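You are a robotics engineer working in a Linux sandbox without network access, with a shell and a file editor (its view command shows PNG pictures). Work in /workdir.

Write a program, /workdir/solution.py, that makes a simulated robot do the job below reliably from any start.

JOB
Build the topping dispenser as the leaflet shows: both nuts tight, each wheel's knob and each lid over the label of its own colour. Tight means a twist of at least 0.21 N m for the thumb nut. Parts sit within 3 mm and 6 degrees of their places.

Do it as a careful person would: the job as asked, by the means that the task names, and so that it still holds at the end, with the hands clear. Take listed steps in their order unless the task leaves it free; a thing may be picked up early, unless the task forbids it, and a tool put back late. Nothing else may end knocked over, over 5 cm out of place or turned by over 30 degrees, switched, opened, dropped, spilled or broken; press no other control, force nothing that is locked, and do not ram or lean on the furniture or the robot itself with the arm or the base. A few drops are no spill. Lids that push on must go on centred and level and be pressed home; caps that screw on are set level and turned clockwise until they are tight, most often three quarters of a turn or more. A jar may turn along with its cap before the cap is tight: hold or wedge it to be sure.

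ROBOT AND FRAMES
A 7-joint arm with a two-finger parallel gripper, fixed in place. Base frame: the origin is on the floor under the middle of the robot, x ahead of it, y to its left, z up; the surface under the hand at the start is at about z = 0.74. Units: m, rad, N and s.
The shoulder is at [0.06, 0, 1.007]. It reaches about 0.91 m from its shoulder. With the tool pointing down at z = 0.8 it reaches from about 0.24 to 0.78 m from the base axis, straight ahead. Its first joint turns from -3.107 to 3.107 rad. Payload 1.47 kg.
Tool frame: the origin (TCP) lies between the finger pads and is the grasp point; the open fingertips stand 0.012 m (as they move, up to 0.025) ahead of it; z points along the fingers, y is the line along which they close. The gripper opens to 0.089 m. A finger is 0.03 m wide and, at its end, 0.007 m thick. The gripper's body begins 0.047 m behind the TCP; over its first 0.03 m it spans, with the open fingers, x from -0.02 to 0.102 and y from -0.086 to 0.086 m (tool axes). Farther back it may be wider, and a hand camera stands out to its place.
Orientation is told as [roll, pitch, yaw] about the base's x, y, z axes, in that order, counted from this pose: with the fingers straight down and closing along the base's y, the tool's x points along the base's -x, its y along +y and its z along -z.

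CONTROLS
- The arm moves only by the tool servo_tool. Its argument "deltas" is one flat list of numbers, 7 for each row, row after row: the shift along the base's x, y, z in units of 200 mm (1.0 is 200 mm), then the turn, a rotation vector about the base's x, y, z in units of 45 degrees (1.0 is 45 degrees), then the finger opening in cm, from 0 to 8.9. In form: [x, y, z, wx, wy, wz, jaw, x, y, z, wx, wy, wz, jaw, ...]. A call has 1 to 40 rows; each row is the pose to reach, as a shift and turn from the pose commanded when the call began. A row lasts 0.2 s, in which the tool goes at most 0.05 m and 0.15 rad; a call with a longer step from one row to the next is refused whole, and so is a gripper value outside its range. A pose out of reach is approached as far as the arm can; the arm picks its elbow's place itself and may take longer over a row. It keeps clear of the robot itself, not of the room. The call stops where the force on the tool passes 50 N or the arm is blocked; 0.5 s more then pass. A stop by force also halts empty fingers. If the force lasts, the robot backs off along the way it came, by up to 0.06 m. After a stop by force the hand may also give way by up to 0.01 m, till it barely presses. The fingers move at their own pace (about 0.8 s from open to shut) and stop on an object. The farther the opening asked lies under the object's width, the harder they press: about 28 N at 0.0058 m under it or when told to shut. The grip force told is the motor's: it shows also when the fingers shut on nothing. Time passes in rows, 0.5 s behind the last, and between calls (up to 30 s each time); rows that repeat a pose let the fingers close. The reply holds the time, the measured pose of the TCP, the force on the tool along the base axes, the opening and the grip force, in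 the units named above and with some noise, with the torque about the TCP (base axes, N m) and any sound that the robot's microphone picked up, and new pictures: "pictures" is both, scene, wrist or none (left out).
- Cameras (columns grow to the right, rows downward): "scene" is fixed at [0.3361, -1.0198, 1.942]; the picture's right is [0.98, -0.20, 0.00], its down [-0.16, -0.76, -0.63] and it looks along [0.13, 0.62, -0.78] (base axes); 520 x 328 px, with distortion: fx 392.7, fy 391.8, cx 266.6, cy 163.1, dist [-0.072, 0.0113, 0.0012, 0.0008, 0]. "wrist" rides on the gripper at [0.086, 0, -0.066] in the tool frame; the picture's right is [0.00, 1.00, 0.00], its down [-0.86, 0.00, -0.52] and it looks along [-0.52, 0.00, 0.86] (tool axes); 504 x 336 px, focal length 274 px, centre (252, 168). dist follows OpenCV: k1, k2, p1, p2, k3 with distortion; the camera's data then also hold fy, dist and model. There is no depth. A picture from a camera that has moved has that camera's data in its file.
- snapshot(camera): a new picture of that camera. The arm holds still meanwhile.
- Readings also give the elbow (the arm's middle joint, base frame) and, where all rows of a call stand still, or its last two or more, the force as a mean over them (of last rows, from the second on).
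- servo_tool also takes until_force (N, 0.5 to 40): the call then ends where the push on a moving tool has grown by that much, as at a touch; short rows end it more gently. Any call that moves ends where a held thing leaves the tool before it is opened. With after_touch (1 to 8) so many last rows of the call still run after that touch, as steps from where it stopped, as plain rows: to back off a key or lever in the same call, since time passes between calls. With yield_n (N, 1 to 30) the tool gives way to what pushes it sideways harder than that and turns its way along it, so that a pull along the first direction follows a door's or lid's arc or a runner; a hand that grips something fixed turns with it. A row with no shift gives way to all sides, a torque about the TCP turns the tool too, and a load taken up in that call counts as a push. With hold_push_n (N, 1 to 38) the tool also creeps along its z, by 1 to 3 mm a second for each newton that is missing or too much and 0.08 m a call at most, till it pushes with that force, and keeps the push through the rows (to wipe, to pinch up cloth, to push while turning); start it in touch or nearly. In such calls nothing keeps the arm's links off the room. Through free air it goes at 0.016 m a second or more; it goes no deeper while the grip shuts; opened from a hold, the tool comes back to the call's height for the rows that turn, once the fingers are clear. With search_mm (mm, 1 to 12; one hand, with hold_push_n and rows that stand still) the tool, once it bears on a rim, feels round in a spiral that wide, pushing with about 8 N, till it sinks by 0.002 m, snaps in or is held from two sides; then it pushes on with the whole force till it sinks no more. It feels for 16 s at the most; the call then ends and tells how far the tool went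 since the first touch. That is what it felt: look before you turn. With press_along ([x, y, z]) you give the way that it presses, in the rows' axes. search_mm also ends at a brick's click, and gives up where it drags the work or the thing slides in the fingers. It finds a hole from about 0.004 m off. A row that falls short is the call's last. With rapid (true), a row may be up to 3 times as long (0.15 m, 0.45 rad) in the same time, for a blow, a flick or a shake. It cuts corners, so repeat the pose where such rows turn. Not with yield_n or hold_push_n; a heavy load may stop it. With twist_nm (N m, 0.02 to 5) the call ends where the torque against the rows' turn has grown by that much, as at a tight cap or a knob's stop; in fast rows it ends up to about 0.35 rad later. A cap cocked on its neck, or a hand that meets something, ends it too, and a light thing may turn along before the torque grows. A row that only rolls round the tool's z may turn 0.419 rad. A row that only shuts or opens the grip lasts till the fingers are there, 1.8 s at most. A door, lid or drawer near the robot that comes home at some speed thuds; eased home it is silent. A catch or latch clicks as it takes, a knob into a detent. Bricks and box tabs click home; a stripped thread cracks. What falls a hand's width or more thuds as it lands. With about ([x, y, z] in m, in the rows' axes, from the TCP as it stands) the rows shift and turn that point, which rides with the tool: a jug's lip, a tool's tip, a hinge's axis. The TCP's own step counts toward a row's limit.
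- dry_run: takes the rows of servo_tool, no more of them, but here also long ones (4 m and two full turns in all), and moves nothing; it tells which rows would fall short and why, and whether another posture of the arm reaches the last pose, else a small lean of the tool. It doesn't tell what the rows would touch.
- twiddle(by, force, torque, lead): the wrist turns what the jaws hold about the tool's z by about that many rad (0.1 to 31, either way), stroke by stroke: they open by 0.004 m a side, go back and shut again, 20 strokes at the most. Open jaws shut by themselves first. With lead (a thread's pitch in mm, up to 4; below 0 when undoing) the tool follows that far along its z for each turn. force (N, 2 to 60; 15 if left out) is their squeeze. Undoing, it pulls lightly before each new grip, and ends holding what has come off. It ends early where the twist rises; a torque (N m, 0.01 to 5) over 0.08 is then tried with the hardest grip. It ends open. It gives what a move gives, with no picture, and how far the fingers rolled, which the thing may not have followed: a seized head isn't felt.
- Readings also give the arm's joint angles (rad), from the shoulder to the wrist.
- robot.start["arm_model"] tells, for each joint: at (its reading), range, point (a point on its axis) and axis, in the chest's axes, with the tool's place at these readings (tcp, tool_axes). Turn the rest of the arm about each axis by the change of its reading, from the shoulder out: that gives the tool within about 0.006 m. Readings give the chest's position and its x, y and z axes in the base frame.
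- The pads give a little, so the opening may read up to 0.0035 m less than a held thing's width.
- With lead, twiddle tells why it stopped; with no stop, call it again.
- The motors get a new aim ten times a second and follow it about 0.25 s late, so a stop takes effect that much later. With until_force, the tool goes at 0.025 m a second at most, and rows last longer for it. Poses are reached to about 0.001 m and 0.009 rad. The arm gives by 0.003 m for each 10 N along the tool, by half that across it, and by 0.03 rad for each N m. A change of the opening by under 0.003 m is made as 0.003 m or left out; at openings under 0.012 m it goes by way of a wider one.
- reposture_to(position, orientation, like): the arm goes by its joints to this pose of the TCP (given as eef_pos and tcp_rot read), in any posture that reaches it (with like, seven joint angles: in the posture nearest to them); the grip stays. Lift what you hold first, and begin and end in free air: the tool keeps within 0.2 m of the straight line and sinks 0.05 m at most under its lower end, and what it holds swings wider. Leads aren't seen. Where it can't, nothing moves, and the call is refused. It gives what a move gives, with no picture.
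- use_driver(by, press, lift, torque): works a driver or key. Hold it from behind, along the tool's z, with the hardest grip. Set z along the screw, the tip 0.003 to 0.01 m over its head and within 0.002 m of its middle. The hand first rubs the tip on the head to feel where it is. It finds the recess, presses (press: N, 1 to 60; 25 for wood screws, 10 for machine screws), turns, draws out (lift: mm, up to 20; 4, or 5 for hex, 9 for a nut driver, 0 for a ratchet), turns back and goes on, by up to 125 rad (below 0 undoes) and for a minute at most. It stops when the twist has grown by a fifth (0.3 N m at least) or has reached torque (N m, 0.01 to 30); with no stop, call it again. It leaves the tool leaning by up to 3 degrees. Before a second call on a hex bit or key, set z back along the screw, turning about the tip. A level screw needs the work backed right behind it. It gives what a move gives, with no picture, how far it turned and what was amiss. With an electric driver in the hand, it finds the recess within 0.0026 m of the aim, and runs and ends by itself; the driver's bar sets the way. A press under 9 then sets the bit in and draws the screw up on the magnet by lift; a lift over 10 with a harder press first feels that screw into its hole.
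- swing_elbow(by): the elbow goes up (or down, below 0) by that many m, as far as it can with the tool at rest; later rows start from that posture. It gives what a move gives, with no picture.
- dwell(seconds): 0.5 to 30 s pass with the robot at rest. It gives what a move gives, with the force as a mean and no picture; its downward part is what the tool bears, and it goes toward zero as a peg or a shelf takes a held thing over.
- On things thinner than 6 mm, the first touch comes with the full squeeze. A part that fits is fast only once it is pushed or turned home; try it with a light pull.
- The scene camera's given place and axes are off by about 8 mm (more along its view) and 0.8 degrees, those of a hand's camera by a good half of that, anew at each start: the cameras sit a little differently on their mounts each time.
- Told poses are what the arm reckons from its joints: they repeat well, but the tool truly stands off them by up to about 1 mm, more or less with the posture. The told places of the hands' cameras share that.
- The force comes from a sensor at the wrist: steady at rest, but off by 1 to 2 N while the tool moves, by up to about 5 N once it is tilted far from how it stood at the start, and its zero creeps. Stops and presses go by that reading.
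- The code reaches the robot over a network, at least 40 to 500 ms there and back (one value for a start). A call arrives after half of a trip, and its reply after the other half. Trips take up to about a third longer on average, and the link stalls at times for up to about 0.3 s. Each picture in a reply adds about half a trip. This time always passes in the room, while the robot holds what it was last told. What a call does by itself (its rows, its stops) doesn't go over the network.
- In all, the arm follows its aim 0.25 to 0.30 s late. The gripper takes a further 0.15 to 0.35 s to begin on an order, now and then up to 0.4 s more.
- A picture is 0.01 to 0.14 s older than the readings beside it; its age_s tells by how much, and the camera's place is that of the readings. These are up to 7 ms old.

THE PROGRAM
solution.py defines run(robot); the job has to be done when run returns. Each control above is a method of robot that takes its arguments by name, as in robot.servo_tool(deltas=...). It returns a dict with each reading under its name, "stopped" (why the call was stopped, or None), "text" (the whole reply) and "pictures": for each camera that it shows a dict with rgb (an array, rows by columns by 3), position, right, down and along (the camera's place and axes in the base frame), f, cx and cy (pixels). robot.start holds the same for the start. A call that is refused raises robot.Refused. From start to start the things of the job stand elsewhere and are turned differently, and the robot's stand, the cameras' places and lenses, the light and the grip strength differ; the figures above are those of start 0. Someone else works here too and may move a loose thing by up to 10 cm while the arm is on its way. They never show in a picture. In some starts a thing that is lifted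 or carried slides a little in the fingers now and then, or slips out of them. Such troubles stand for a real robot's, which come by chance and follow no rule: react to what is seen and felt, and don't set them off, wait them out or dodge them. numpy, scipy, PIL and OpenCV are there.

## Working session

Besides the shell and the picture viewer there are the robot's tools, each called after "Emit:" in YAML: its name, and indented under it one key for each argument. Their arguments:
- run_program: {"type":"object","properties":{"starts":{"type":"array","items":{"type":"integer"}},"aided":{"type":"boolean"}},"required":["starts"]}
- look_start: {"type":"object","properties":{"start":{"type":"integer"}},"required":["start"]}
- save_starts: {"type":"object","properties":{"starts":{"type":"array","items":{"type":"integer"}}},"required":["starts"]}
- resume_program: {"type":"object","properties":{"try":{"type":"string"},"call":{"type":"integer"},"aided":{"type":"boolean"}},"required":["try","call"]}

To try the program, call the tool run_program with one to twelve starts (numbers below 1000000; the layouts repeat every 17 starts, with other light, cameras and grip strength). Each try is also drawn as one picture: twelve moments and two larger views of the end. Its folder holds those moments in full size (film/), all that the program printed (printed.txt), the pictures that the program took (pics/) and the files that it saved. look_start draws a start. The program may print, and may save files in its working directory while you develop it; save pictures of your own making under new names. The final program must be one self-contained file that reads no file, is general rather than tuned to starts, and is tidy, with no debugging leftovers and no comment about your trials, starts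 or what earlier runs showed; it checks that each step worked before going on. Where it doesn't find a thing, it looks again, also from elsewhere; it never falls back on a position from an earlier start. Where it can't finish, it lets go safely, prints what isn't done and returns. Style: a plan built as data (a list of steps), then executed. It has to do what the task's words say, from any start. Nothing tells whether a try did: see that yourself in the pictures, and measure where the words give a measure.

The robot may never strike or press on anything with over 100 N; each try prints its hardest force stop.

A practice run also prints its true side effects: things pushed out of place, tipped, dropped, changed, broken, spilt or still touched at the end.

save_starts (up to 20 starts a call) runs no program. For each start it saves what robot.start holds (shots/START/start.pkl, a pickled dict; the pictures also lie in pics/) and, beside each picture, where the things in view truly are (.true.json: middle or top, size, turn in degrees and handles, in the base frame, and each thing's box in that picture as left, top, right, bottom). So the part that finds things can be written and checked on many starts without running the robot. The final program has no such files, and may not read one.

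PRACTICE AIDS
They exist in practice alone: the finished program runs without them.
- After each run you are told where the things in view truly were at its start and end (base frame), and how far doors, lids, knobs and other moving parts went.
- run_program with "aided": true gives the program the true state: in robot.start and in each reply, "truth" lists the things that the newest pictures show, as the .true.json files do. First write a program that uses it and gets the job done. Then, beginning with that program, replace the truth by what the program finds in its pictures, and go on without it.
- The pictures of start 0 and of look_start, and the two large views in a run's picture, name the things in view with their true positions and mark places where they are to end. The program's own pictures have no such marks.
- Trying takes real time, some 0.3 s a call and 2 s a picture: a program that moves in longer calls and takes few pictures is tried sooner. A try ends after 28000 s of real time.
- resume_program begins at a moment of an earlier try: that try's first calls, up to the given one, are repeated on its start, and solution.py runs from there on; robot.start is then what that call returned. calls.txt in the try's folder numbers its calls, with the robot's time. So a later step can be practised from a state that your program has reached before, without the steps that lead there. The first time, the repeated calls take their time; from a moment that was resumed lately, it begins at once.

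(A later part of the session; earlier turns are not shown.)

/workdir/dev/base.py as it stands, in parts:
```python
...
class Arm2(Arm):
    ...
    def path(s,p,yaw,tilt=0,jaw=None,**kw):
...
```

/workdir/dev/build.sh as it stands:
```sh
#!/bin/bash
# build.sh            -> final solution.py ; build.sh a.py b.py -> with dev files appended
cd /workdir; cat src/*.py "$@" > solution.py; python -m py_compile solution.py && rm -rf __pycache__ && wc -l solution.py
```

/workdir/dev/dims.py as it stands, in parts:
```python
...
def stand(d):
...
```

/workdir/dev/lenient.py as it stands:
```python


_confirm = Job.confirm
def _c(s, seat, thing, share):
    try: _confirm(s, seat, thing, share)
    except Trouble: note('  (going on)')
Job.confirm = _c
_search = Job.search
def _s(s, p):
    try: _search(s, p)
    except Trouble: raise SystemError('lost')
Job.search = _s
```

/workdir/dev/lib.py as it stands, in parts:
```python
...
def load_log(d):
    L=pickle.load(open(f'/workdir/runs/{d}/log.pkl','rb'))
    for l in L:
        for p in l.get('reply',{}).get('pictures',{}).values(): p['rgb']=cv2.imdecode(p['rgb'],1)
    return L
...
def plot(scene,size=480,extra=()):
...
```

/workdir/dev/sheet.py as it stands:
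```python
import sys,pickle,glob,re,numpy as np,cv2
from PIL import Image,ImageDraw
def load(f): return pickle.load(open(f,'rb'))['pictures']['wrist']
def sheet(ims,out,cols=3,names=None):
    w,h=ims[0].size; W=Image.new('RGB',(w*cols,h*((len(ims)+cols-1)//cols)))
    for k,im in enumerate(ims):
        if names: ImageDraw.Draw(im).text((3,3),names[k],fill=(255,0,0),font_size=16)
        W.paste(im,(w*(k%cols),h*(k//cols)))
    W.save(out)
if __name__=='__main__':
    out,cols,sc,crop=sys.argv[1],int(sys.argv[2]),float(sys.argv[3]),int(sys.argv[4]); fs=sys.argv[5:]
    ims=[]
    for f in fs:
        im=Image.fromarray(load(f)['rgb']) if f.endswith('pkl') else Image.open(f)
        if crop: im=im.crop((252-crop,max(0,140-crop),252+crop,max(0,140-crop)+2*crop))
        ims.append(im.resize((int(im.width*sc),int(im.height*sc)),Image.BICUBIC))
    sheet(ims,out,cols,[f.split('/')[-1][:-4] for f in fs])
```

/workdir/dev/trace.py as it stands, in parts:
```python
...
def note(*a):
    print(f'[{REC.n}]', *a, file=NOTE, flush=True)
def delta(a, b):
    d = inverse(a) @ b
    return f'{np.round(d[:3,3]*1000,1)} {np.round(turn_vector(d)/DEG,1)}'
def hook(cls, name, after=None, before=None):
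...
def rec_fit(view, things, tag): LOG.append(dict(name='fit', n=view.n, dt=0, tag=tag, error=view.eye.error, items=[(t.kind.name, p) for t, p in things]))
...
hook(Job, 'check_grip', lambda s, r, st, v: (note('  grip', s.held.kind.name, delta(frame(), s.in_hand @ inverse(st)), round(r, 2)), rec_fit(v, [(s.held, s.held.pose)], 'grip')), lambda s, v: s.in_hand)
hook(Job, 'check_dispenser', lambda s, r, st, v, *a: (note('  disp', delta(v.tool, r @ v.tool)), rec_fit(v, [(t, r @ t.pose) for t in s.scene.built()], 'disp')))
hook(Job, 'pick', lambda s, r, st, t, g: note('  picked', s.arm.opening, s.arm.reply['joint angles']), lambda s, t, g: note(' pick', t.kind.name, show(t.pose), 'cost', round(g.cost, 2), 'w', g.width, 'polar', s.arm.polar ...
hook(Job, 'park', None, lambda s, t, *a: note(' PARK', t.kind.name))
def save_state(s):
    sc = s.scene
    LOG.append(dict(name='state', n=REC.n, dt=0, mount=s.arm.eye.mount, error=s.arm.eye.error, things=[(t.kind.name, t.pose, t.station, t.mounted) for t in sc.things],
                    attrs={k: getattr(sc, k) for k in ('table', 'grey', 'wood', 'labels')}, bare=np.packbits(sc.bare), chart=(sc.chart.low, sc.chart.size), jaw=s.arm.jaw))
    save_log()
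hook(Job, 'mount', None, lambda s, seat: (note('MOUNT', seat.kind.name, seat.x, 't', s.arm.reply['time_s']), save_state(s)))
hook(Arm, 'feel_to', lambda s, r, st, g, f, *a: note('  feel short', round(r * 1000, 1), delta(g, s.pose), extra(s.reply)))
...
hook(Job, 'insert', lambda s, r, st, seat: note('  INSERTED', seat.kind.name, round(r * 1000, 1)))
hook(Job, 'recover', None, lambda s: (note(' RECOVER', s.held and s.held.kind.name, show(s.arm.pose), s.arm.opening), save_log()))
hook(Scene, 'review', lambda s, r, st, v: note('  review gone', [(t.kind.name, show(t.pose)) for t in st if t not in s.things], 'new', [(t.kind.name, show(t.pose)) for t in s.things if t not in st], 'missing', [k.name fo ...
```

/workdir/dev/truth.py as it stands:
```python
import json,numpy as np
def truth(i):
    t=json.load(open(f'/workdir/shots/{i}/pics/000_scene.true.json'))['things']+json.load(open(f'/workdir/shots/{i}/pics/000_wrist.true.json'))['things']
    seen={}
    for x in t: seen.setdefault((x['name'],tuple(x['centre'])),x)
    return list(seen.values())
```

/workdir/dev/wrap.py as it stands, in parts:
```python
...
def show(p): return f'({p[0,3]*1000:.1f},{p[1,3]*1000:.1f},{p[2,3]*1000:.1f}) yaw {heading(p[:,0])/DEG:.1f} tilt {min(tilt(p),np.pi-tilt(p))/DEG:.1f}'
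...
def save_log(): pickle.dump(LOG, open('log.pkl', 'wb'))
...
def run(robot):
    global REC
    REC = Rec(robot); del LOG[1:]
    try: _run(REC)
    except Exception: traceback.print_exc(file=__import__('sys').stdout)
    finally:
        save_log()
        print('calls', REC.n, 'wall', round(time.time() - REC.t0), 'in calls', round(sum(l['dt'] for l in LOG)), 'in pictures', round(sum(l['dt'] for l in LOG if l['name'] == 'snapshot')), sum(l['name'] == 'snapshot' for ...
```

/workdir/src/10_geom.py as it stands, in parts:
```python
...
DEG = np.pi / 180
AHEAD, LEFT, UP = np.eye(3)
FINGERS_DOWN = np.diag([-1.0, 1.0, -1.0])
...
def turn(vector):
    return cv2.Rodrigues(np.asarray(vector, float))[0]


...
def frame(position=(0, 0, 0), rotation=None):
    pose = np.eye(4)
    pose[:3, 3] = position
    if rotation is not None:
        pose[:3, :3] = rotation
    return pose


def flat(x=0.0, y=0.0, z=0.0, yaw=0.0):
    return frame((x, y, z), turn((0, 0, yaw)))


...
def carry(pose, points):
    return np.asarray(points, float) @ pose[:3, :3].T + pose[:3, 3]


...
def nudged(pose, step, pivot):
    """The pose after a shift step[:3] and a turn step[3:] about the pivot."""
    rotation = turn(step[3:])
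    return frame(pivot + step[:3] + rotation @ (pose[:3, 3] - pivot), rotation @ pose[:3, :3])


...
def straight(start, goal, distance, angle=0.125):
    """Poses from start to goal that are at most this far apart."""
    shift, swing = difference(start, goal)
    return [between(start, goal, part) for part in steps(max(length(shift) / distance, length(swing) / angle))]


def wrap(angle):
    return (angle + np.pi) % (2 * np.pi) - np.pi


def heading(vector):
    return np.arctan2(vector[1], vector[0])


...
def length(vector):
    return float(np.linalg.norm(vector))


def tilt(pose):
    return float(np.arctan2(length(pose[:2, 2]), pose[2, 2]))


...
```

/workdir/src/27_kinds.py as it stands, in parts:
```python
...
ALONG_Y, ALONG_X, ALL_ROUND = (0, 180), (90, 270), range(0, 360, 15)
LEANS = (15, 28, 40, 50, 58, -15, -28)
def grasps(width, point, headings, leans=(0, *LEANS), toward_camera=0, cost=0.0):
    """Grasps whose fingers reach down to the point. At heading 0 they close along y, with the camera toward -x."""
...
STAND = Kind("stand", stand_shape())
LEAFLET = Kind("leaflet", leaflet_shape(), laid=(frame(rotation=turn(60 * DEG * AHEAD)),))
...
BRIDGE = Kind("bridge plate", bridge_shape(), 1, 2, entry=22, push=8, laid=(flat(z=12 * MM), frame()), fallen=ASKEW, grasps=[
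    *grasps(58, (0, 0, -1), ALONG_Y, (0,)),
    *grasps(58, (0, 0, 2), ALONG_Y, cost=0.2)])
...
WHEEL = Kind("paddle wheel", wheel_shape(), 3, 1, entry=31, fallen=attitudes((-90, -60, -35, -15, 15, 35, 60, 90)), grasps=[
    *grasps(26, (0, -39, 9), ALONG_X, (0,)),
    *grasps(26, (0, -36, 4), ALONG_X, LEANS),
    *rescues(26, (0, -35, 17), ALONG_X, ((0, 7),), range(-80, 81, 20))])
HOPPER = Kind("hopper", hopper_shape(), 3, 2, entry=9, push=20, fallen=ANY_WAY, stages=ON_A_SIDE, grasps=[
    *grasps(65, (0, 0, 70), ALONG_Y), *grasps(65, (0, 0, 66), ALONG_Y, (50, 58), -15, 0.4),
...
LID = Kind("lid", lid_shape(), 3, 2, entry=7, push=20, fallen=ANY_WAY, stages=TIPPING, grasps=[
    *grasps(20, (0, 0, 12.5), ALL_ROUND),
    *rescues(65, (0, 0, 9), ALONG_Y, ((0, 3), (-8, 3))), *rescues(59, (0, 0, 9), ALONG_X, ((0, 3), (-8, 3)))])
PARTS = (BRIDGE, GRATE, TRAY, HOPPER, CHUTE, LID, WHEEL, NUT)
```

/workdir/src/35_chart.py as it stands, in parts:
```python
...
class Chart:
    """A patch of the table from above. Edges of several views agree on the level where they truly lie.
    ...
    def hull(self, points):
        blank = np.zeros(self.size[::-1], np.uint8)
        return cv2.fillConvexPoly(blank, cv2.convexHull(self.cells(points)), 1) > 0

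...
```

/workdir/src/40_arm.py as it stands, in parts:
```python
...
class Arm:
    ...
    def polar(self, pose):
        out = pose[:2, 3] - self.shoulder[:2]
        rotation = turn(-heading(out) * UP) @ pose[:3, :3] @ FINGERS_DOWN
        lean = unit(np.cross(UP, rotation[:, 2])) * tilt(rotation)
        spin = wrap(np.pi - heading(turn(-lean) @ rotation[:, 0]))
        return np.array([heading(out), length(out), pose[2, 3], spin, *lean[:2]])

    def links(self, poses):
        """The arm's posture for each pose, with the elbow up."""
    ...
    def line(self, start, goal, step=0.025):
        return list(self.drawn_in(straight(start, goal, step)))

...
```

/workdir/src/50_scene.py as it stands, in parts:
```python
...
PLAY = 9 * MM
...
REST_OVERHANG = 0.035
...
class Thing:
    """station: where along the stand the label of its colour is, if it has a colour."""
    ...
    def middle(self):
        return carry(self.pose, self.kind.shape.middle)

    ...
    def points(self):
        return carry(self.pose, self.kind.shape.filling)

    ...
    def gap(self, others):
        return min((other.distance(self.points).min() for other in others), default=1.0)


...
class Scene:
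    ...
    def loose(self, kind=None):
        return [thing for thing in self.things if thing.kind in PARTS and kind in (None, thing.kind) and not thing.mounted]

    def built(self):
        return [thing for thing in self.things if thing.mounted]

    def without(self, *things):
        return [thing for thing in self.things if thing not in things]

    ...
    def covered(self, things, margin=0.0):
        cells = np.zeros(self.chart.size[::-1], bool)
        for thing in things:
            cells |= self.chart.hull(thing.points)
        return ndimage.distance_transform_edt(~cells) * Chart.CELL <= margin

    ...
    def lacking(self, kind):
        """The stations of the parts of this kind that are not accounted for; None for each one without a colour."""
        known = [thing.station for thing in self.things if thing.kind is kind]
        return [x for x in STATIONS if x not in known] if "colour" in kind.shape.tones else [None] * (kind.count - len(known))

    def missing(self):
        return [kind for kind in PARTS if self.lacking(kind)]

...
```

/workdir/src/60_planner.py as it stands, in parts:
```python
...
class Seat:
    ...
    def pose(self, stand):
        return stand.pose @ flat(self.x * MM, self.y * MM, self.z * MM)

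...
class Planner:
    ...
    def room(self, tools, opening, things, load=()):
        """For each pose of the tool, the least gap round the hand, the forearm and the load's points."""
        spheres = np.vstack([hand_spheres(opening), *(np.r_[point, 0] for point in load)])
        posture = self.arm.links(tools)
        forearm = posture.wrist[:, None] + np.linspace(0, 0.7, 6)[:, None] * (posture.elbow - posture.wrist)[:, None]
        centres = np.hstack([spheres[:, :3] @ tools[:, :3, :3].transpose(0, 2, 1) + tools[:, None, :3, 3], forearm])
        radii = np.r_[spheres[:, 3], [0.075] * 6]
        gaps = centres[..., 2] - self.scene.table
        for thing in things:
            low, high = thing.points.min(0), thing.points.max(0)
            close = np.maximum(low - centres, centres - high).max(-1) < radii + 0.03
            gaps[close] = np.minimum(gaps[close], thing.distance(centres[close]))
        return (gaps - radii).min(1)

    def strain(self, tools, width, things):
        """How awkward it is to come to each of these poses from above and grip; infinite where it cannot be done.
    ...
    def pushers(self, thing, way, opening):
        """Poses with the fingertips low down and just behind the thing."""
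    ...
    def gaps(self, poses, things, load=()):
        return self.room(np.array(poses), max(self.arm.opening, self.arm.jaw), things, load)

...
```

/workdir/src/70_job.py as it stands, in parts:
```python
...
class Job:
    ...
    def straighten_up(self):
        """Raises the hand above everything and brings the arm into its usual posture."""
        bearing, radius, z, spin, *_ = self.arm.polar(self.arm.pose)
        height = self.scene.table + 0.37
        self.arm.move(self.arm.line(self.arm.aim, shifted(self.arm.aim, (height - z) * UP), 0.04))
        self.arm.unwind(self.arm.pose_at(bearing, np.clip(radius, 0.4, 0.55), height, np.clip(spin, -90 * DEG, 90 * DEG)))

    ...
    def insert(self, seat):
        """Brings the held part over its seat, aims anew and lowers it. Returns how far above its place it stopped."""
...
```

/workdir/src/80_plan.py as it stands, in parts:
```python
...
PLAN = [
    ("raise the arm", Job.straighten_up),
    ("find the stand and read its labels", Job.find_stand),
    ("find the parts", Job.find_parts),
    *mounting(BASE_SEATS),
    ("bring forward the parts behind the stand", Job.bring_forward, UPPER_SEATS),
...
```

```bash
cd /workdir && cat > dev/t_sim.py <<'E'
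"""kinematic dry run of the job logic with perfect perception: python dev/t_sim.py 1 4 10 | RUN"""
import sys; sys.path.insert(0,'/workdir/dev')
from lib import *
from types import SimpleNamespace as NS
KINDS={k.name:k for k in PARTS+(STAND,LEAFLET)}
def scene_from_state(st,sc):
    sc.things=[Thing(KINDS[a],b,c,d) for a,b,c,d in st['things']]; sc.stand=sc.things[0]
    for k,v in st['attrs'].items(): setattr(sc,k,v)
    low,size=st['chart']; sc.chart=Chart([],low,low+1,sc.table); sc.chart.size=size; sc.bare=np.unpackbits(st['bare'])[:size.prod()].reshape(size[::-1])>0
    sc.area=np.unpackbits(st['area'])[:size.prod()].reshape(size[::-1])>0 if 'area' in st else sc.chart.hull(np.vstack([t.points for t in sc.things if t.kind is not LEAFLET]))
def scene_from_truth(i,s):
    for t in truth(i):
        k=[k for k in PARTS+(STAND,) if t['name'].endswith(k.name)][0]
        st={'purple':-80,'orange':0,'green':80}.get(t['name'].split()[0])
        s.things.append(Thing(k,flat(*t['centre'][:2],.752 if k is BRIDGE else .74,t['yaw']*DEG),st,mounted=k is STAND))
        if k is STAND: s.stand=s.things[-1]
    s.chart=Chart([],(0,-.8),(1.2,.8),.74); s.area=s.chart.hull(np.vstack([t.points for t in s.things]))
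    s.bare=s.area&~s.covered([s.stand])&~s.covered(s.loose(BRIDGE),REST_OVERHANG)
    rng=np.random.default_rng(i)
    while s.missing():
        k=s.missing()[0]; t=Thing(k,flat(rng.uniform(.33,.76),rng.uniform(-.5,.5),.74),s.lacking(k)[0])
        if t.gap(s.things)>.02: s.things.append(t)
class Sim(Job):
    def __init__(s,i):
        if str(i).isdigit(): start=pickle.load(open(f'/workdir/shots/{i}/start.pkl','rb'))
        else: L=load_log(i); start=L[0]['reply']
        Job.__init__(s,NS(start=start)); s.out=[]; s.rows=0; s.track=[]; s.worst=(1,''); s.reach=0; s.carries=[]
        scene_from_truth(int(i),s.scene) if str(i).isdigit() else scene_from_state([l for l in L if l['name']=='state'][0],s.scene)
        s.all=list(s.scene.things); a=s.arm
        def call(control,aim=None,**k):
            if control=='reposture_to': aim=frame(k['position'],Rotation.from_euler('xyz',k['orientation']).as_matrix()@FINGERS_DOWN)
            if control=='twiddle': return 'torque'
            if control=='servo_tool':
                R=np.reshape(k['deltas'],(-1,7)); P=np.array([nudged(a.aim,np.r_[r[:3]*.2,r[3:6]*45*DEG],a.aim[:3,3]) for r in R]); s.rows+=len(R)+4
                po=a.links(P); s.reach=max(s.reach,po.stretch.max()); sp=np.unwrap(np.r_[a.reply['joint angles'][6],po.spin])
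                if np.abs(sp).max()>3.05: s.out.append(f'SPIN {np.abs(sp).max():.2f} {s.held and s.held.kind.name}')
                if s.going:
                    load=carry(s.in_hand,s.held.kind.shape.filling) if s.held else ()
                    Q=[q for x,y in itertools.pairwise([a.aim,*P]) for q in straight(x,y,.008)]
                    g=s.planner.gaps(Q,s.scene.without(s.held),load); g0=min(g[0],g[-1])
                    if g.min()<min(g0-.002,.008): s.out.append(f'CLOSE {g.min()*1000:.0f} {s.held and s.held.kind.name}')
                    if s.held: s.carries.append((s.held.kind.name,np.array([a.aim,*P])@s.in_hand))
            a.aim=a.pose=aim; a.opening=s.grasp.width if s.held else max(a.jaw,s.w) if a.jaw<s.w-.005 else a.jaw
            po=a.links(aim[None]); a.reply={'stopped':None,'joint angles':[a.polar(aim)[0],0,0,0,0,0,po.spin[0]],'elbow':po.elbow[0]}
        a.call=call; a.look=lambda:None; s.w=0; s.going=False
        s.scene.fit=lambda t,*x,**k:(t.pose,1.); s.scene.follow_dispenser=lambda v:1.; s.scene.gone=lambda *x:False
    def go(s,g): s.going=True; Job.go(s,g); s.going=False
    def check_grip(s,v): s.held.pose=s.arm.pose@s.in_hand
    def pick(s,t,g): s.w=g.width; Job.pick(s,t,g); s.w=0
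    def search(s,p):
        for t in s.all:
            if t not in s.scene.things:
                if s.last.grasp is None: t.pose=s.last.place
                elif t.kind is LID and tilt(t.pose)<1.2: t.pose=flat(*t.middle[:2],s.scene.table,.3)
                s.scene.things.append(t)
    def rearrange(s,sh):
        s.last=sh; r=lambda p:length((p[:3,3]-s.arm.shoulder)[:2])
        s.out.append(f"{'park' if sh.grasp else 'PUSH'} {sh.thing.kind.name} r{r(sh.thing.pose):.2f}>{r(sh.place):.2f} lean{180-tilt(sh.tool)/DEG:.0f}"+(f' tilt {tilt(sh.thing.pose)/DEG:.0f}>{tilt(sh.place)/DEG:.0f}' if tilt(sh.thing.pose)>.3 else '')+(' early' if not s.seat else ''))
        Job.rearrange(s,sh)
if __name__=='__main__':
    for i in sys.argv[1:]:
        j=Sim(i); j.straighten_up(); t0=time.time()
        for title,action,*args in PLAN[3:-1]:
            try: getattr(j,action.__name__)(*args)
            except Trouble as e: j.out.append(f'TROUBLE {title}: {e}'); break
        print(i,f'cpu {time.time()-t0:.0f} move {j.rows*.2:.0f}s reach {j.reach:.3f}',' | '.join(j.out),flush=True)
E
python dev/t_sim.py 0 2>&1 | tail -20
```

```text
0 cpu 15 move 432s reach 0.644 park paddle wheel r0.75>0.60 lean15 | park lid r0.58>0.57 lean15 | park lid r0.79>0.60 lean28
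```

```bash
cd /workdir && export OMP_NUM_THREADS=1 OPENBLAS_NUM_THREADS=1; (python dev/t_sim.py 1 2 3 4 5 6 7 8 > /tmp/a.txt 2>&1 & python dev/t_sim.py 9 10 11 12 13 14 15 16 > /tmp/b.txt 2>&1; wait); cat /tmp/a.txt /tmp/b.txt | cut -c1-700
```

```text
1 cpu 17 move 458s reach 0.644 PUSH grate r0.80>0.70 lean50 | park chute r0.76>0.61 lean15 | park paddle wheel r0.60>0.57 lean0 | park lid r0.59>0.57 lean15
2 cpu 17 move 431s reach 0.644 park grate r0.77>0.68 lean28 | park hopper r0.74>0.62 lean15 | park lid r0.77>0.60 lean15
3 cpu 18 move 476s reach 0.644 park thumb nut r0.74>0.66 lean15 | park paddle wheel r0.75>0.56 lean28 | park hopper r0.73>0.68 lean15 | park lid r0.84>0.58 lean40
4 cpu 39 move 66s reach 0.644 park grate r0.76>0.70 lean15 | TROUBLE bring forward the parts behind the stand: there is no way to take the paddle wheel
5 cpu 16 move 440s reach 0.644 park grate r0.77>0.66 lean15 | park hopper r0.78>0.57 lean15 | park hopper r0.79>0.67 lean28
6 cpu 14 move 413s reach 0.644 park hopper r0.74>0.56 lean15 | park lid r0.53>0.58 lean15
7 cpu 20 move 480s reach 0.644 park grate r0.76>0.68 lean15 | park lid r0.70>0.60 lean0 early | park hopper r0.76>0.60 lean15 | park lid r0.75>0.55 lean28 | park lid r0.84>0.60 lean50
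8 cpu 16 move 429s reach 0.644 park grate r0.75>0.64 lean15 | park chute r0.72>0.59 lean15
9 cpu 18 move 470s reach 0.644 SPIN 3.12 None | park chute r0.55>0.58 lean15 | park hopper r0.86>0.64 lean58 | park lid r0.78>0.59 lean15 | park lid r0.73>0.57 lean28
10 cpu 21 move 493s reach 0.644 park lid r0.66>0.58 lean0 early | park thumb nut r0.74>0.63 lean15 | park hopper r0.75>0.66 lean15 | park chute r0.82>0.68 lean28 | park paddle wheel r0.64>0.64 lean0 | park hopper r0.79>0.66 lean20
11 cpu 16 move 438s reach 0.644 SPIN 3.13 None | park hopper r0.72>0.57 lean15 | park hopper r0.80>0.68 lean28 | park lid r0.86>0.60 lean40
12 cpu 46 move 473s reach 0.644 park bridge plate r0.38>0.49 lean0 early | park paddle wheel r0.29>0.53 lean0 early | PUSH paddle wheel r0.23>0.28 lean0 early | park hopper r0.76>0.62 lean15 | park hopper r0.81>0.59 lean40
13 cpu 19 move 449s reach 0.644 park thumb nut r0.73>0.62 lean15 | park chute r0.82>0.68 lean28 | park lid r0.64>0.58 lean15
14 cpu 19 move 469s reach 0.644 park grate r0.76>0.68 lean15 | park lid r0.67>0.59 lean0 early | park hopper r0.73>0.53 lean15 | park hopper r0.87>0.66 lean50 | park lid r0.80>0.60 lean28
15 cpu 14 move 410s reach 0.644 park hopper r0.77>0.61 lean15
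16 cpu 18 move 439s reach 0.644 park grate r0.74>0.65 lean15 | park hopper r0.86>0.58 lean40 early | park thumb nut r0.72>0.67 lean15
```

```bash
cd /workdir && cat > /tmp/t.py <<'E'
import sys; sys.path.insert(0,'/workdir/dev')
from t_sim import *
ims=[]
for i in (4,12,1):
    j=Sim(i); ims.append(plot(j.scene))
    print(i,j.arm.shoulder,[(t['name'],t['centre'],t['yaw']) for t in truth(i) if 'wheel' in t['name'] or 'grate' in t['name']])
sheet(ims,'v/a.png',3)
E
python /tmp/t.py
```

```text
4 [ 0.06  -0.     1.007] [('tray grate', [0.48, -0.637, 0.749], -94.0), ('purple paddle wheel', [0.555, -0.662, 0.757], -14.0), ('orange paddle wheel', [0.266, -0.674, 0.757], 60.0), ('green paddle wheel', [0.312, -0.55, 0.757], -48.0)]
12 [ 0.06  -0.     1.007] [('tray grate', [0.648, 0.036, 0.749], 97.0), ('purple paddle wheel', [0.343, -0.042, 0.757], -84.0), ('orange paddle wheel', [0.355, -0.19, 0.757], 158.0), ('green paddle wheel', [0.293, 0.025, 0.757], -108.0)]
1 [0.06  0.    1.007] [('tray grate', [0.751, -0.398, 0.749], 76.0), ('purple paddle wheel', [0.383, -0.387, 0.757], -92.0), ('orange paddle wheel', [0.391, -0.496, 0.757], 45.0), ('green paddle wheel', [0.367, -0.277, 0.757], 161.0)]
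```

View /workdir/v/a.png

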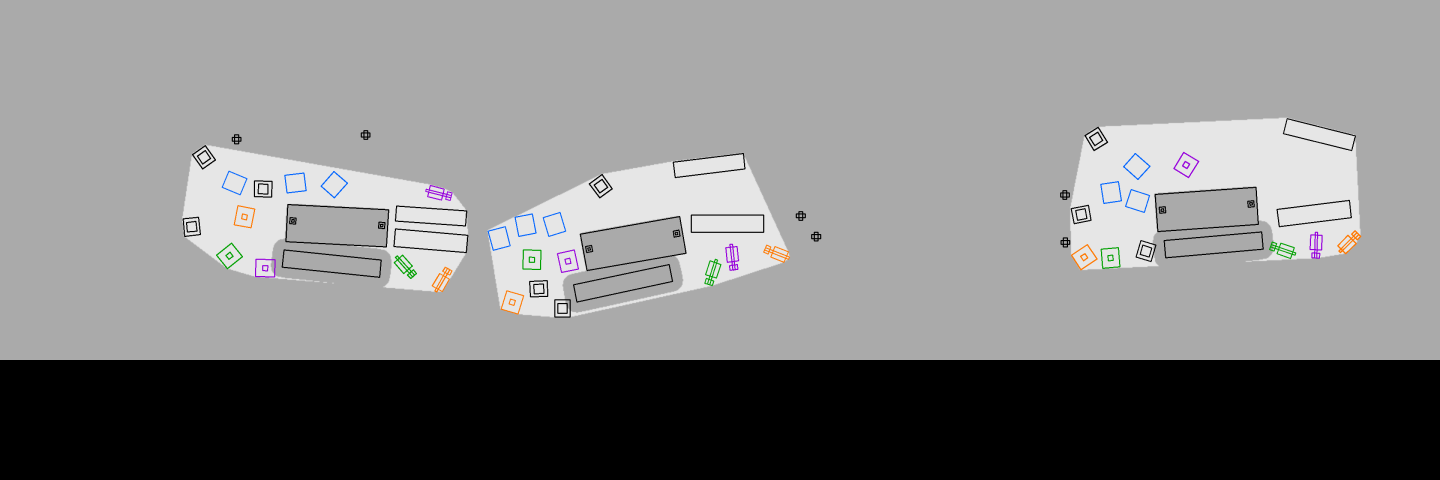

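```bash
cd /workdir && python - <<'E'
import re
def sub(f,a,b):
    s=open(f).read(); assert s.count(a)==1,(f,a,s.count(a)); open(f,'w').write(s.replace(a,b))
sub('src/27_kinds.py',"""    *grasps(26, (0, -36, 4), ALONG_X, LEANS),
""","""    *grasps(26, (0, -36, 4), ALONG_X, LEANS),
    *grasps(38, (0, 18, 6), ALONG_X, cost=0.8),
""")
sub('src/60_planner.py',"""        posture = self.arm.links(tools)
        stretch, spin, lean = posture.stretch, np.abs(posture.spin), np.arccos(np.clip(-tools[:, 2, 2], -1, 1))
""","""        posture, raised = self.arm.links(tools), self.arm.links(frame(0.2 * UP) @ tools)
        stretch, lean = posture.stretch, np.arccos(np.clip(-tools[:, 2, 2], -1, 1))
        spin = np.maximum(np.abs(posture.spin), np.abs(raised.spin))
""")
E
cat > dev/sub.py <<'E'
def sub(f,a,b):
    f='/workdir/src/'+[x for x in __import__('os').listdir('/workdir/src') if x.startswith(str(f))][0] if isinstance(f,int) else f
    s=open(f).read(); assert s.count(a)==1,(f,a,s.count(a)); open(f,'w').write(s.replace(a,b))
E
export OMP_NUM_THREADS=1 OPENBLAS_NUM_THREADS=1; (python dev/t_sim.py 4 9 > /tmp/a.txt 2>&1 & python dev/t_sim.py 11 12 > /tmp/b.txt 2>&1; wait); cat /tmp/a.txt /tmp/b.txt | cut -c1-700
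cat > /tmp/t.py <<'E'
import sys; sys.path.insert(0,'/workdir/dev')
from t_sim import *
j=Sim('010_start2'); sc=j.scene; c=sc.chart; j.straighten_up()
im=cv2.resize(np.dstack([sc.bare*60+170]*3).astype(np.uint8),None,fx=3,fy=3)
px=lambda P:((P[:,:2]-c.low)/c.CELL*3).astype(np.int32)
for t in sc.things: cv2.polylines(im,[cv2.convexHull(px(t.points))],True,(0,0,0),2)
for title,action,*args in PLAN[3:-1]: getattr(j,action.__name__)(*args)
for n,P in j.carries:
    for a,b in itertools.pairwise(P):
        h=(b[2,3]-.74)/.28; col=[int(x) for x in cv2.applyColorMap(np.uint8([[np.clip(h,0,1)*255]]),cv2.COLORMAP_JET)[0,0][::-1]]
        cv2.line(im,tuple(px(a[None,:,3])[0]),tuple(px(b[None,:,3])[0]),col,3)
ys,xs=np.nonzero(sc.area); im=im[ys.min()*3-20:ys.max()*3+20,max(xs.min()*3-60,0):xs.max()*3+60]
Image.fromarray(np.ascontiguousarray(im.transpose(1,0,2)[::-1,::-1])).resize((900,int(900*im.shape[1]/im.shape[0]))).save('v/a.png'); print(j.out)
E
python /tmp/t.py
```

```text
4 cpu 52 move 66s reach 0.644 park grate r0.76>0.70 lean15 | TROUBLE bring forward the parts behind the stand: there is no way to take the paddle wheel
9 cpu 20 move 470s reach 0.644 SPIN 3.12 None | park chute r0.55>0.58 lean15 | park hopper r0.86>0.64 lean58 | park lid r0.78>0.59 lean15 | park lid r0.73>0.57 lean28
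11 cpu 19 move 438s reach 0.644 SPIN 3.13 None | park hopper r0.72>0.57 lean15 | park hopper r0.80>0.68 lean28 | park lid r0.86>0.60 lean40
12 cpu 17 move 435s reach 0.644 park paddle wheel r0.23>0.56 lean0 | park hopper r0.76>0.62 lean15 | park hopper r0.81>0.59 lean40
['park grate r0.77>0.69 lean28', 'park hopper r0.74>0.61 lean15', 'park lid r0.77>0.61 lean15']
```

View /workdir/v/a.png

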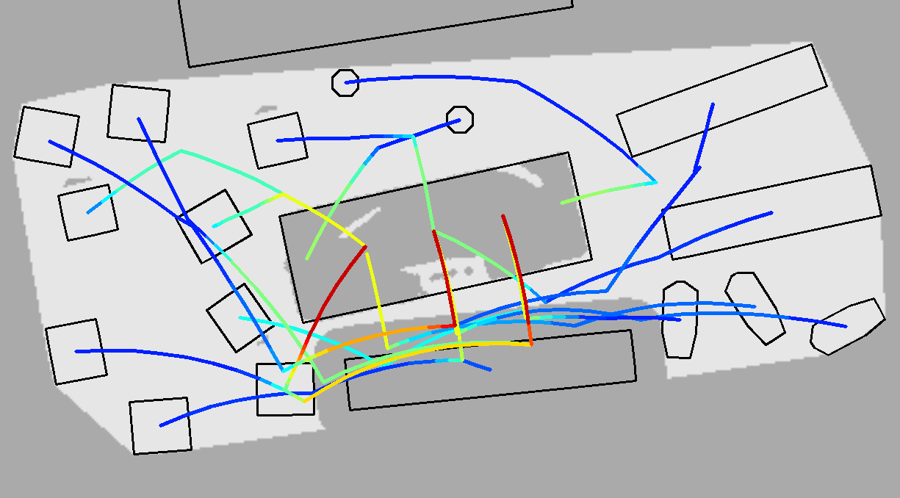

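```bash
cd /workdir && cat > /tmp/t.py <<'E'
import sys; sys.path.insert(0,'/workdir/dev')
from t_sim import *
j=Sim(4); sc=j.scene; w=[t for t in sc.loose(WHEEL) if t.station==-80][0]
T=w.pose@np.array([g.tool for g in WHEEL.grasps]); P=j.arm.links(T)
for i in np.argsort(P.stretch)[:8]:
    g=WHEEL.grasps[i]; print(i,g.width,round(180-tilt(T[i])/DEG),P.stretch[i].round(3),P.bend[i].round(2),P.spin[i].round(2),j.planner.room(T[i:i+1],g.width+PLAY,[]))
inward=heading(j.arm.shoulder-w.middle)
for a in (0,15,-15,30,-30,45,-45):
    way=turn((inward+a*DEG)*UP)[:,0]; op=np.clip(0.4*np.ptp(w.points@np.cross(UP,way)),.016,.07); tools=j.planner.pushers(w,way,op); P=j.arm.links(tools); rm=j.planner.room(tools,op,[w])
    ok=rm>.0015; i=np.argmin(np.where(ok,P.stretch,9)); print(a,len(tools),ok.sum(),P.stretch[i].round(3),P.bend[i].round(2),P.spin[i].round(2),round(180-tilt(tools[i])/DEG),np.isfinite(j.planner.strain(tools,op-PLAY,[w])).sum())
E
python /tmp/t.py
```

```text
21 0.038 58 0.643 0.74 1.82 [0.008]
20 0.038 50 0.647 0.85 1.63 [0.008]
19 0.038 40 0.656 0.97 1.37 [0.008]
39 0.026000000000000002 60 0.665 0.74 1.69 [0.002]
42 0.026000000000000002 60 0.665 0.74 -1.45 [-0.041]
6 0.026000000000000002 58 0.665 0.77 1.65 [0.006]
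40 0.026000000000000002 80 0.67 0.46 2.03 [-0.012]
41 0.026000000000000002 80 0.67 0.46 -1.11 [-0.081]
0 887 127 0.647 0.21 -0.0 50 0
15 821 131 0.646 0.36 -1.07 50 0
-15 968 120 0.654 0.43 0.7 50 0
30 776 147 0.648 0.58 -1.31 50 0
-30 1008 138 0.661 0.61 1.12 50 0
45 797 143 0.667 0.8 -1.39 50 0
-45 996 132 0.676 0.79 1.38 50 0
```

```bash
cd /workdir && python - <<'E'
import sys; sys.path.insert(0,'dev')
from sub import sub
sub(27,"    *grasps(38, (0, 18, 6), ALONG_X, cost=0.8),\n","    *grasps(38, (0, 14, 6), ALONG_X, cost=0.8), *grasps(38, (0, 27, 8), ALONG_X, LEANS, cost=1.2),\n")
sub('dev/t_sim.py',"s.out.append(f'SPIN {np.abs(sp).max():.2f} {s.held and s.held.kind.name}')","s.out.append(f'SPIN {sp[::4].round(1)} {s.held and s.held.kind.name} {[f.name for f in __import__(\"traceback\").extract_stack()][3:-4]}')")
E
export OMP_NUM_THREADS=1 OPENBLAS_NUM_THREADS=1; (python dev/t_sim.py 4 9 > /tmp/a.txt 2>&1 & python dev/t_sim.py 11 12 > /tmp/b.txt 2>&1; wait); cat /tmp/a.txt /tmp/b.txt | cut -c1-700
```

```text
4 cpu 16 move 470s reach 0.644 park grate r0.76>0.70 lean15 | park paddle wheel r0.83>0.69 lean58 early | park thumb nut r0.81>0.69 lean28 | park paddle wheel r0.70>0.69 lean0
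9 cpu 18 move 470s reach 0.644 SPIN [-2.6] None [] | park chute r0.55>0.58 lean15 | park hopper r0.86>0.64 lean58 | park lid r0.78>0.59 lean15 | park lid r0.73>0.57 lean28
11 cpu 15 move 438s reach 0.644 SPIN [-2.6] None [] | park hopper r0.72>0.57 lean15 | park hopper r0.80>0.68 lean28 | park lid r0.86>0.60 lean40
12 cpu 14 move 435s reach 0.644 park paddle wheel r0.23>0.56 lean0 | park hopper r0.76>0.62 lean15 | park hopper r0.81>0.59 lean40
```

```bash
cd /workdir && python - <<'E'
s=open('dev/trace.py').read()
a=s.index("hook(Job, 'check_dispenser'"); b=s.index("hook(Job, 'pick'")
s=s[:a]+"""hook(Scene, 'follow_dispenser', lambda s, r, st, v: (note('  disp', delta(st, s.stand.pose), round(r, 2)), rec_fit(v[0], [(t, t.pose) for t in s.built()], 'disp')), lambda s, v: s.stand.pose)
"""+s[b:]
s=s.replace("hook(Job, 'park', None, lambda s, t, *a: note(' PARK', t.kind.name))","hook(Job, 'rearrange', None, lambda s, sh: note(' PARK' if sh.grasp else ' PUSH', sh.thing.kind.name, show(sh.thing.pose), 'to', show(sh.place)))")
s=s.replace("bare=np.packbits(sc.bare),","bare=np.packbits(sc.bare), area=np.packbits(sc.area),")
s=s.replace("hook(Job, 'mount', None,","for _n in ('mount', 'screw_on'): hook(Job, _n, None,")
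s=s.replace("hook(Job, 'recover', None, lambda s: (note(' RECOVER', s.held and s.held.kind.name, show(s.arm.pose), s.arm.opening), save_log()))","hook(Job, 'recover', None, lambda s: (note(' RECOVER', s.held and s.held.kind.name, show(s.arm.pose), s.arm.opening), save_log()))\nhook(Job, 'search', None, lambda s, p: (note(' SEARCH', p), s.scene.chart and save_state(s)))")
s+="""def say(G): return ' | '.join(f'{m:.2f} {np.round(t.middle*1000)} t{tilt(t.pose)/DEG:.0f}' for m, t in G)
hook(Scene, 'weigh', lambda s, r, st, g, v: g and note('  weigh', g[0].kind.name, len(g), say(r[:2])))
hook(Job, 'examine', lambda s, r, st, *a: r and note('  FOUND', s.scene.things[-1].kind.name, s.scene.things[-1].station, say([(0, s.scene.things[-1])])))
hook(Job, 'straighten_up', None, lambda s: note('  straighten', s.arm.reply['joint angles']))
hook(Job, 'confirm', lambda s, r, st, seat, t: note('  CONFIRMED', seat.kind.name, delta(seat.pose(s.scene.stand), t.pose)))
hook(Job, 'inspect', lambda s, r, st: note('INSPECTED t', s.arm.reply['time_s']), lambda s: save_state(s))
hook(Job, 'lower', lambda s, r, st, p: note('  lowered', show(st.pose)), lambda s, p: s.held)
"""
open('dev/trace.py','w').write(s)
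s=open('dev/wrap.py').read()
s=s[:s.index("        print('calls'")]
open('dev/wrap.py','w').write(s)
E
rm dev/lenient.py dev/t_plan.py; dev/build.sh dev/wrap.py dev/trace.py
```

```text
1998 solution.py
```

Emit:
run_program:
  starts: [1,4,10,15]

```text
start 1: the program ran to its end; ended at 1633 s after 549 calls; force stops 0; side effects: none; picture: runs/012_start1/film.png
truly, at the start (base frame, m): dispenser stand middle [0.502, -0.023, 0.801], turned -86.0 degrees; crumb tray middle [0.488, -0.381, 0.748], turned -83.0 degrees; tray grate middle [0.751, -0.398, 0.749], turned 76.0 degrees; bridge plate middle [0.384, -0.046, 0.756], turned -85.0 degrees; chute middle [0.737, 0.346, 0.77], turned -58.0 degrees; purple paddle wheel middle [0.383, -0.387, 0.757], turned -92.0 degrees; hopper middle [0.645, 0.211, 0.789], turned 138.0 degrees; purple hopper lid middle [0.65, 0.046, 0.752], turned -121.0 degrees; chute middle [0.485, 0.396, 0.77], turned -169.0 degrees; orange paddle wheel middle [0.391, -0.496, 0.757], turned 45.0 degrees; hopper middle [0.558, 0.296, 0.789], turned -81.0 degrees; orange hopper lid middle [0.343, 0.386, 0.752], turned -146.0 degrees; chute middle [0.363, 0.18, 0.77], turned -107.0 degrees; green paddle wheel middle [0.367, -0.277, 0.757], turned 161.0 degrees; hopper middle [0.53, 0.208, 0.789], turned 162.0 degrees; green hopper lid middle [0.34, 0.298, 0.752], turned -85.0 degrees
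truly, at the end (base frame, m): dispenser stand middle [0.501, -0.023, 0.801], turned -86.0 degrees; crumb tray middle [0.509, -0.022, 0.762], turned -86.0 degrees; tray grate middle [0.509, -0.022, 0.767], turned 94.0 degrees; bridge plate middle [0.51, -0.022, 0.844], turned -86.0 degrees; chute middle [0.517, -0.102, 0.856], turned -86.0 degrees; purple paddle wheel middle [0.495, 0.057, 0.872], turned -86.0 degrees; hopper middle [0.505, 0.057, 0.927], turned 95.0 degrees; purple hopper lid middle [0.506, 0.057, 0.981], turned -85.0 degrees; chute middle [0.505, 0.057, 0.856], turned 94.0 degrees; orange paddle wheel middle [0.501, -0.023, 0.872], turned -86.0 degrees; hopper middle [0.511, -0.023, 0.927], turned -87.0 degrees; orange hopper lid middle [0.511, -0.023, 0.981], turned 93.0 degrees; chute middle [0.511, -0.022, 0.856], turned -86.0 degrees; green paddle wheel middle [0.507, -0.104, 0.872], turned -86.0 degrees; hopper middle [0.517, -0.103, 0.927], turned 94.0 degrees; green hopper lid middle [0.517, -0.103, 0.981], turned -86.0 degrees
mount the grate at 0 mm along the stand: the grate could not be reached: the hand met something
mount the grate at 0 mm along the stand: the part slipped out of the fingers
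mount the thumb nut at -148 mm along the stand: the thumb nut is not where it was
mount the thumb nut at 148 mm along the stand: the thumb nut is not where it was
The dispenser is built.

start 4: the program ran to its end; ended at 1112 s after 385 calls; force stops 0; side effects: none; picture: runs/012_start4/film.png
truly, at the start (base frame, m): dispenser stand middle [0.448, -0.324, 0.801], turned -93.0 degrees; crumb tray middle [0.397, -0.636, 0.748], turned -95.0 degrees; tray grate middle [0.48, -0.637, 0.749], turned -94.0 degrees; bridge plate middle [0.321, -0.306, 0.756], turned 84.0 degrees; chute middle [0.444, 0.161, 0.77], turned -84.0 degrees; purple paddle wheel middle [0.555, -0.662, 0.757], turned -14.0 degrees; hopper middle [0.59, 0.018, 0.789], turned 157.0 degrees; purple hopper lid middle [0.306, -0.084, 0.752], turned 179.0 degrees; chute middle [0.676, 0.12, 0.77], turned -55.0 degrees; orange paddle wheel middle [0.266, -0.674, 0.757], turned 60.0 degrees; hopper middle [0.59, -0.185, 0.789], turned 7.0 degrees; orange hopper lid middle [0.477, -0.015, 0.752], turned -101.0 degrees; chute middle [0.57, -0.077, 0.77], turned -1.0 degrees; green paddle wheel middle [0.312, -0.55, 0.757], turned -48.0 degrees; hopper middle [0.584, -0.314, 0.789], turned -131.0 degrees; green hopper lid middle [0.347, 0.035, 0.752], turned -141.0 degrees
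truly, at the end (base frame, m): dispenser stand middle [0.448, -0.324, 0.801], turned -93.0 degrees; crumb tray middle [0.455, -0.324, 0.762], turned -93.0 degrees; tray grate middle [0.455, -0.324, 0.767], turned -93.0 degrees; bridge plate middle [0.455, -0.324, 0.844], turned 87.0 degrees; chute middle [0.459, -0.245, 0.856], turned -93.0 degrees; purple paddle wheel middle [0.45, -0.245, 0.872], turned -93.0 degrees; hopper middle [0.46, -0.245, 0.927], turned 87.0 degrees; purple hopper lid middle [0.46, -0.246, 0.981], turned 87.0 degrees; chute middle [0.456, -0.325, 0.856], turned -93.0 degrees; orange paddle wheel middle [0.446, -0.325, 0.872], turned -93.0 degrees; hopper middle [0.456, -0.325, 0.927], turned -93.0 degrees; orange hopper lid middle [0.456, -0.326, 0.981], turned -93.0 degrees; chute middle [0.452, -0.405, 0.856], turned 87.0 degrees; green paddle wheel middle [0.444, -0.404, 0.872], turned -93.0 degrees; hopper middle [0.452, -0.405, 0.927], turned 87.0 degrees; green hopper lid middle [0.453, -0.406, 0.981], turned 87.0 degrees
The dispenser is built.

start 10: the program ran to its end; ended at 1699 s after 523 calls; force stops 0; side effects: none; picture: runs/012_start10/film.png
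truly, at the start (base frame, m): dispenser stand middle [0.501, -0.221, 0.801], turned -132.0 degrees; crumb tray middle [0.326, -0.501, 0.748], turned -126.0 degrees; tray grate middle [0.407, -0.558, 0.749], turned 53.0 degrees; bridge plate middle [0.358, -0.154, 0.755], turned -146.0 degrees; chute middle [0.881, -0.02, 0.77], turned 0.0 degrees; purple paddle wheel middle [0.252, -0.41, 0.757], turned -157.0 degrees; hopper middle [0.81, 0.067, 0.789], turned -88.0 degrees; purple hopper lid middle [0.661, -0.279, 0.752], turned 68.0 degrees; chute middle [0.508, 0.061, 0.77], turned -8.0 degrees; orange paddle wheel middle [0.174, -0.341, 0.757], turned 127.0 degrees; hopper middle [0.83, -0.167, 0.789], turned 14.0 degrees; orange hopper lid middle [0.699, 0.184, 0.752], turned 163.0 degrees; chute middle [0.584, 0.004, 0.77], turned -117.0 degrees; green paddle wheel middle [0.542, -0.421, 0.757], turned 45.0 degrees; hopper middle [0.753, -0.059, 0.789], turned 6.0 degrees; green hopper lid middle [0.628, 0.115, 0.752], turned -117.0 degrees
truly, at the end (base frame, m): dispenser stand middle [0.501, -0.221, 0.801], turned -132.0 degrees; crumb tray middle [0.507, -0.226, 0.762], turned -132.0 degrees; tray grate middle [0.507, -0.225, 0.767], turned 47.0 degrees; bridge plate middle [0.508, -0.226, 0.844], turned -133.0 degrees; chute middle [0.454, -0.285, 0.856], turned 48.0 degrees; purple paddle wheel middle [0.555, -0.16, 0.872], turned -132.0 degrees; hopper middle [0.562, -0.167, 0.927], turned -132.0 degrees; purple hopper lid middle [0.563, -0.167, 0.981], turned -132.0 degrees; chute middle [0.562, -0.167, 0.856], turned -132.0 degrees; orange paddle wheel middle [0.501, -0.22, 0.872], turned -132.0 degrees; hopper middle [0.454, -0.285, 0.927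], turned 48.0 degrees; orange hopper lid middle [0.508, -0.226, 0.981], turned 48.0 degrees; chute middle [0.508, -0.226, 0.856], turned 48.0 degrees; green paddle wheel middle [0.447, -0.278, 0.872], turned -132.0 degrees; hopper middle [0.508, -0.226, 0.927], turned 48.0 degrees; green hopper lid middle [0.454, -0.285, 0.981], turned -132.0 degrees
mount the chute at -80 mm along the stand: the chute was not between the fingers
mount the chute at 0 mm along the stand: the chute is not where it was
The dispenser is built.

start 15: the program ran to its end; ended at 1122 s after 451 calls; force stops 0; side effects: none; picture: runs/012_start15/film.png
truly, at the start (base frame, m): dispenser stand middle [0.476, 0.024, 0.801], turned -100.0 degrees; crumb tray middle [0.382, -0.278, 0.748], turned -103.0 degrees; tray grate middle [0.474, -0.321, 0.749], turned -92.0 degrees; bridge plate middle [0.348, 0.078, 0.756], turned -102.0 degrees; chute middle [0.439, 0.509, 0.77], turned 48.0 degrees; purple paddle wheel middle [0.303, -0.199, 0.757], turned -25.0 degrees; hopper middle [0.711, 0.413, 0.789], turned 14.0 degrees; purple hopper lid middle [0.625, 0.314, 0.752], turned -38.0 degrees; chute middle [0.582, 0.226, 0.77], turned 3.0 degrees; orange paddle wheel middle [0.311, -0.462, 0.757], turned -58.0 degrees; hopper middle [0.714, 0.208, 0.789], turned -159.0 degrees; orange hopper lid middle [0.601, 0.446, 0.752], turned 172.0 degrees; chute middle [0.36, 0.306, 0.77], turned 49.0 degrees; green paddle wheel middle [0.258, -0.324, 0.757], turned 84.0 degrees; hopper middle [0.66, 0.014, 0.789], turned -22.0 degrees; green hopper lid middle [0.476, 0.336, 0.752], turned -163.0 degrees
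truly, at the end (base frame, m): dispenser stand middle [0.476, 0.024, 0.801], turned -100.0 degrees; crumb tray middle [0.484, 0.022, 0.762], turned -100.0 degrees; tray grate middle [0.401, 0.056, 0.757], turned -101.0 degrees; bridge plate middle [0.347, 0.078, 0.756], turned -102.0 degrees; chute middle [0.439, 0.509, 0.77], turned 48.0 degrees; purple paddle wheel middle [0.59, -0.114, 0.757], turned -173.0 degrees; hopper middle [0.711, 0.413, 0.789], turned 14.0 degrees; purple hopper lid middle [0.625, 0.314, 0.752], turned -38.0 degrees; chute middle [0.55, 0.364, 0.77], turned 60.0 degrees; orange paddle wheel middle [0.311, -0.462, 0.757], turned -58.0 degrees; hopper middle [0.714, 0.208, 0.789], turned -159.0 degrees; orange hopper lid middle [0.601, 0.446, 0.752], turned 172.0 degrees; chute middle [0.49, -0.377, 0.77], turned 60.0 degrees; green paddle wheel middle [0.258, -0.324, 0.757], turned 84.0 degrees; hopper middle [0.66, 0.014, 0.789], turned -22.0 degrees; green hopper lid middle [0.43, 0.425, 0.752], turned -180.0 degrees
mount the grate at 0 mm along the stand: the part slipped out of the fingers
mount the grate at 0 mm along the stand: there is no way to take the grate
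mount the grate at 0 mm along the stand: there is no way to take the grate
mount the grate at 0 mm along the stand: there is no way to take the grate
mount the grate at 0 mm along the stand: the paddle wheel could not be reached: the hand met something
mount the grate at 0 mm along the stand: the part slipped out of the fingers
Not done: mount the grate at 0 mm along the stand; bring forward the parts behind the stand; mount the bridge plate at 0 mm along the stand; mount the thumb nut at -148 mm along the stand; mount the thumb nut at 148 mm along the stand; mount the chute at -80 mm along the stand; mount the chute at 0 mm along the stand; mount the chute at 80 mm along the stand; mount the paddle wheel at -80 mm along the stand; mount the paddle wheel at 0 mm along the stand; mount the paddle wheel at 80 mm along the stand; mount the hopper at -80 mm along the stand; mount the hopper at 0 mm along the stand; mount the hopper at 80 mm along the stand; mount the lid at -80 mm along the stand; mount the lid at 0 mm along the stand; mount the lid at 80 mm along the stand; inspect the dispenser.
```

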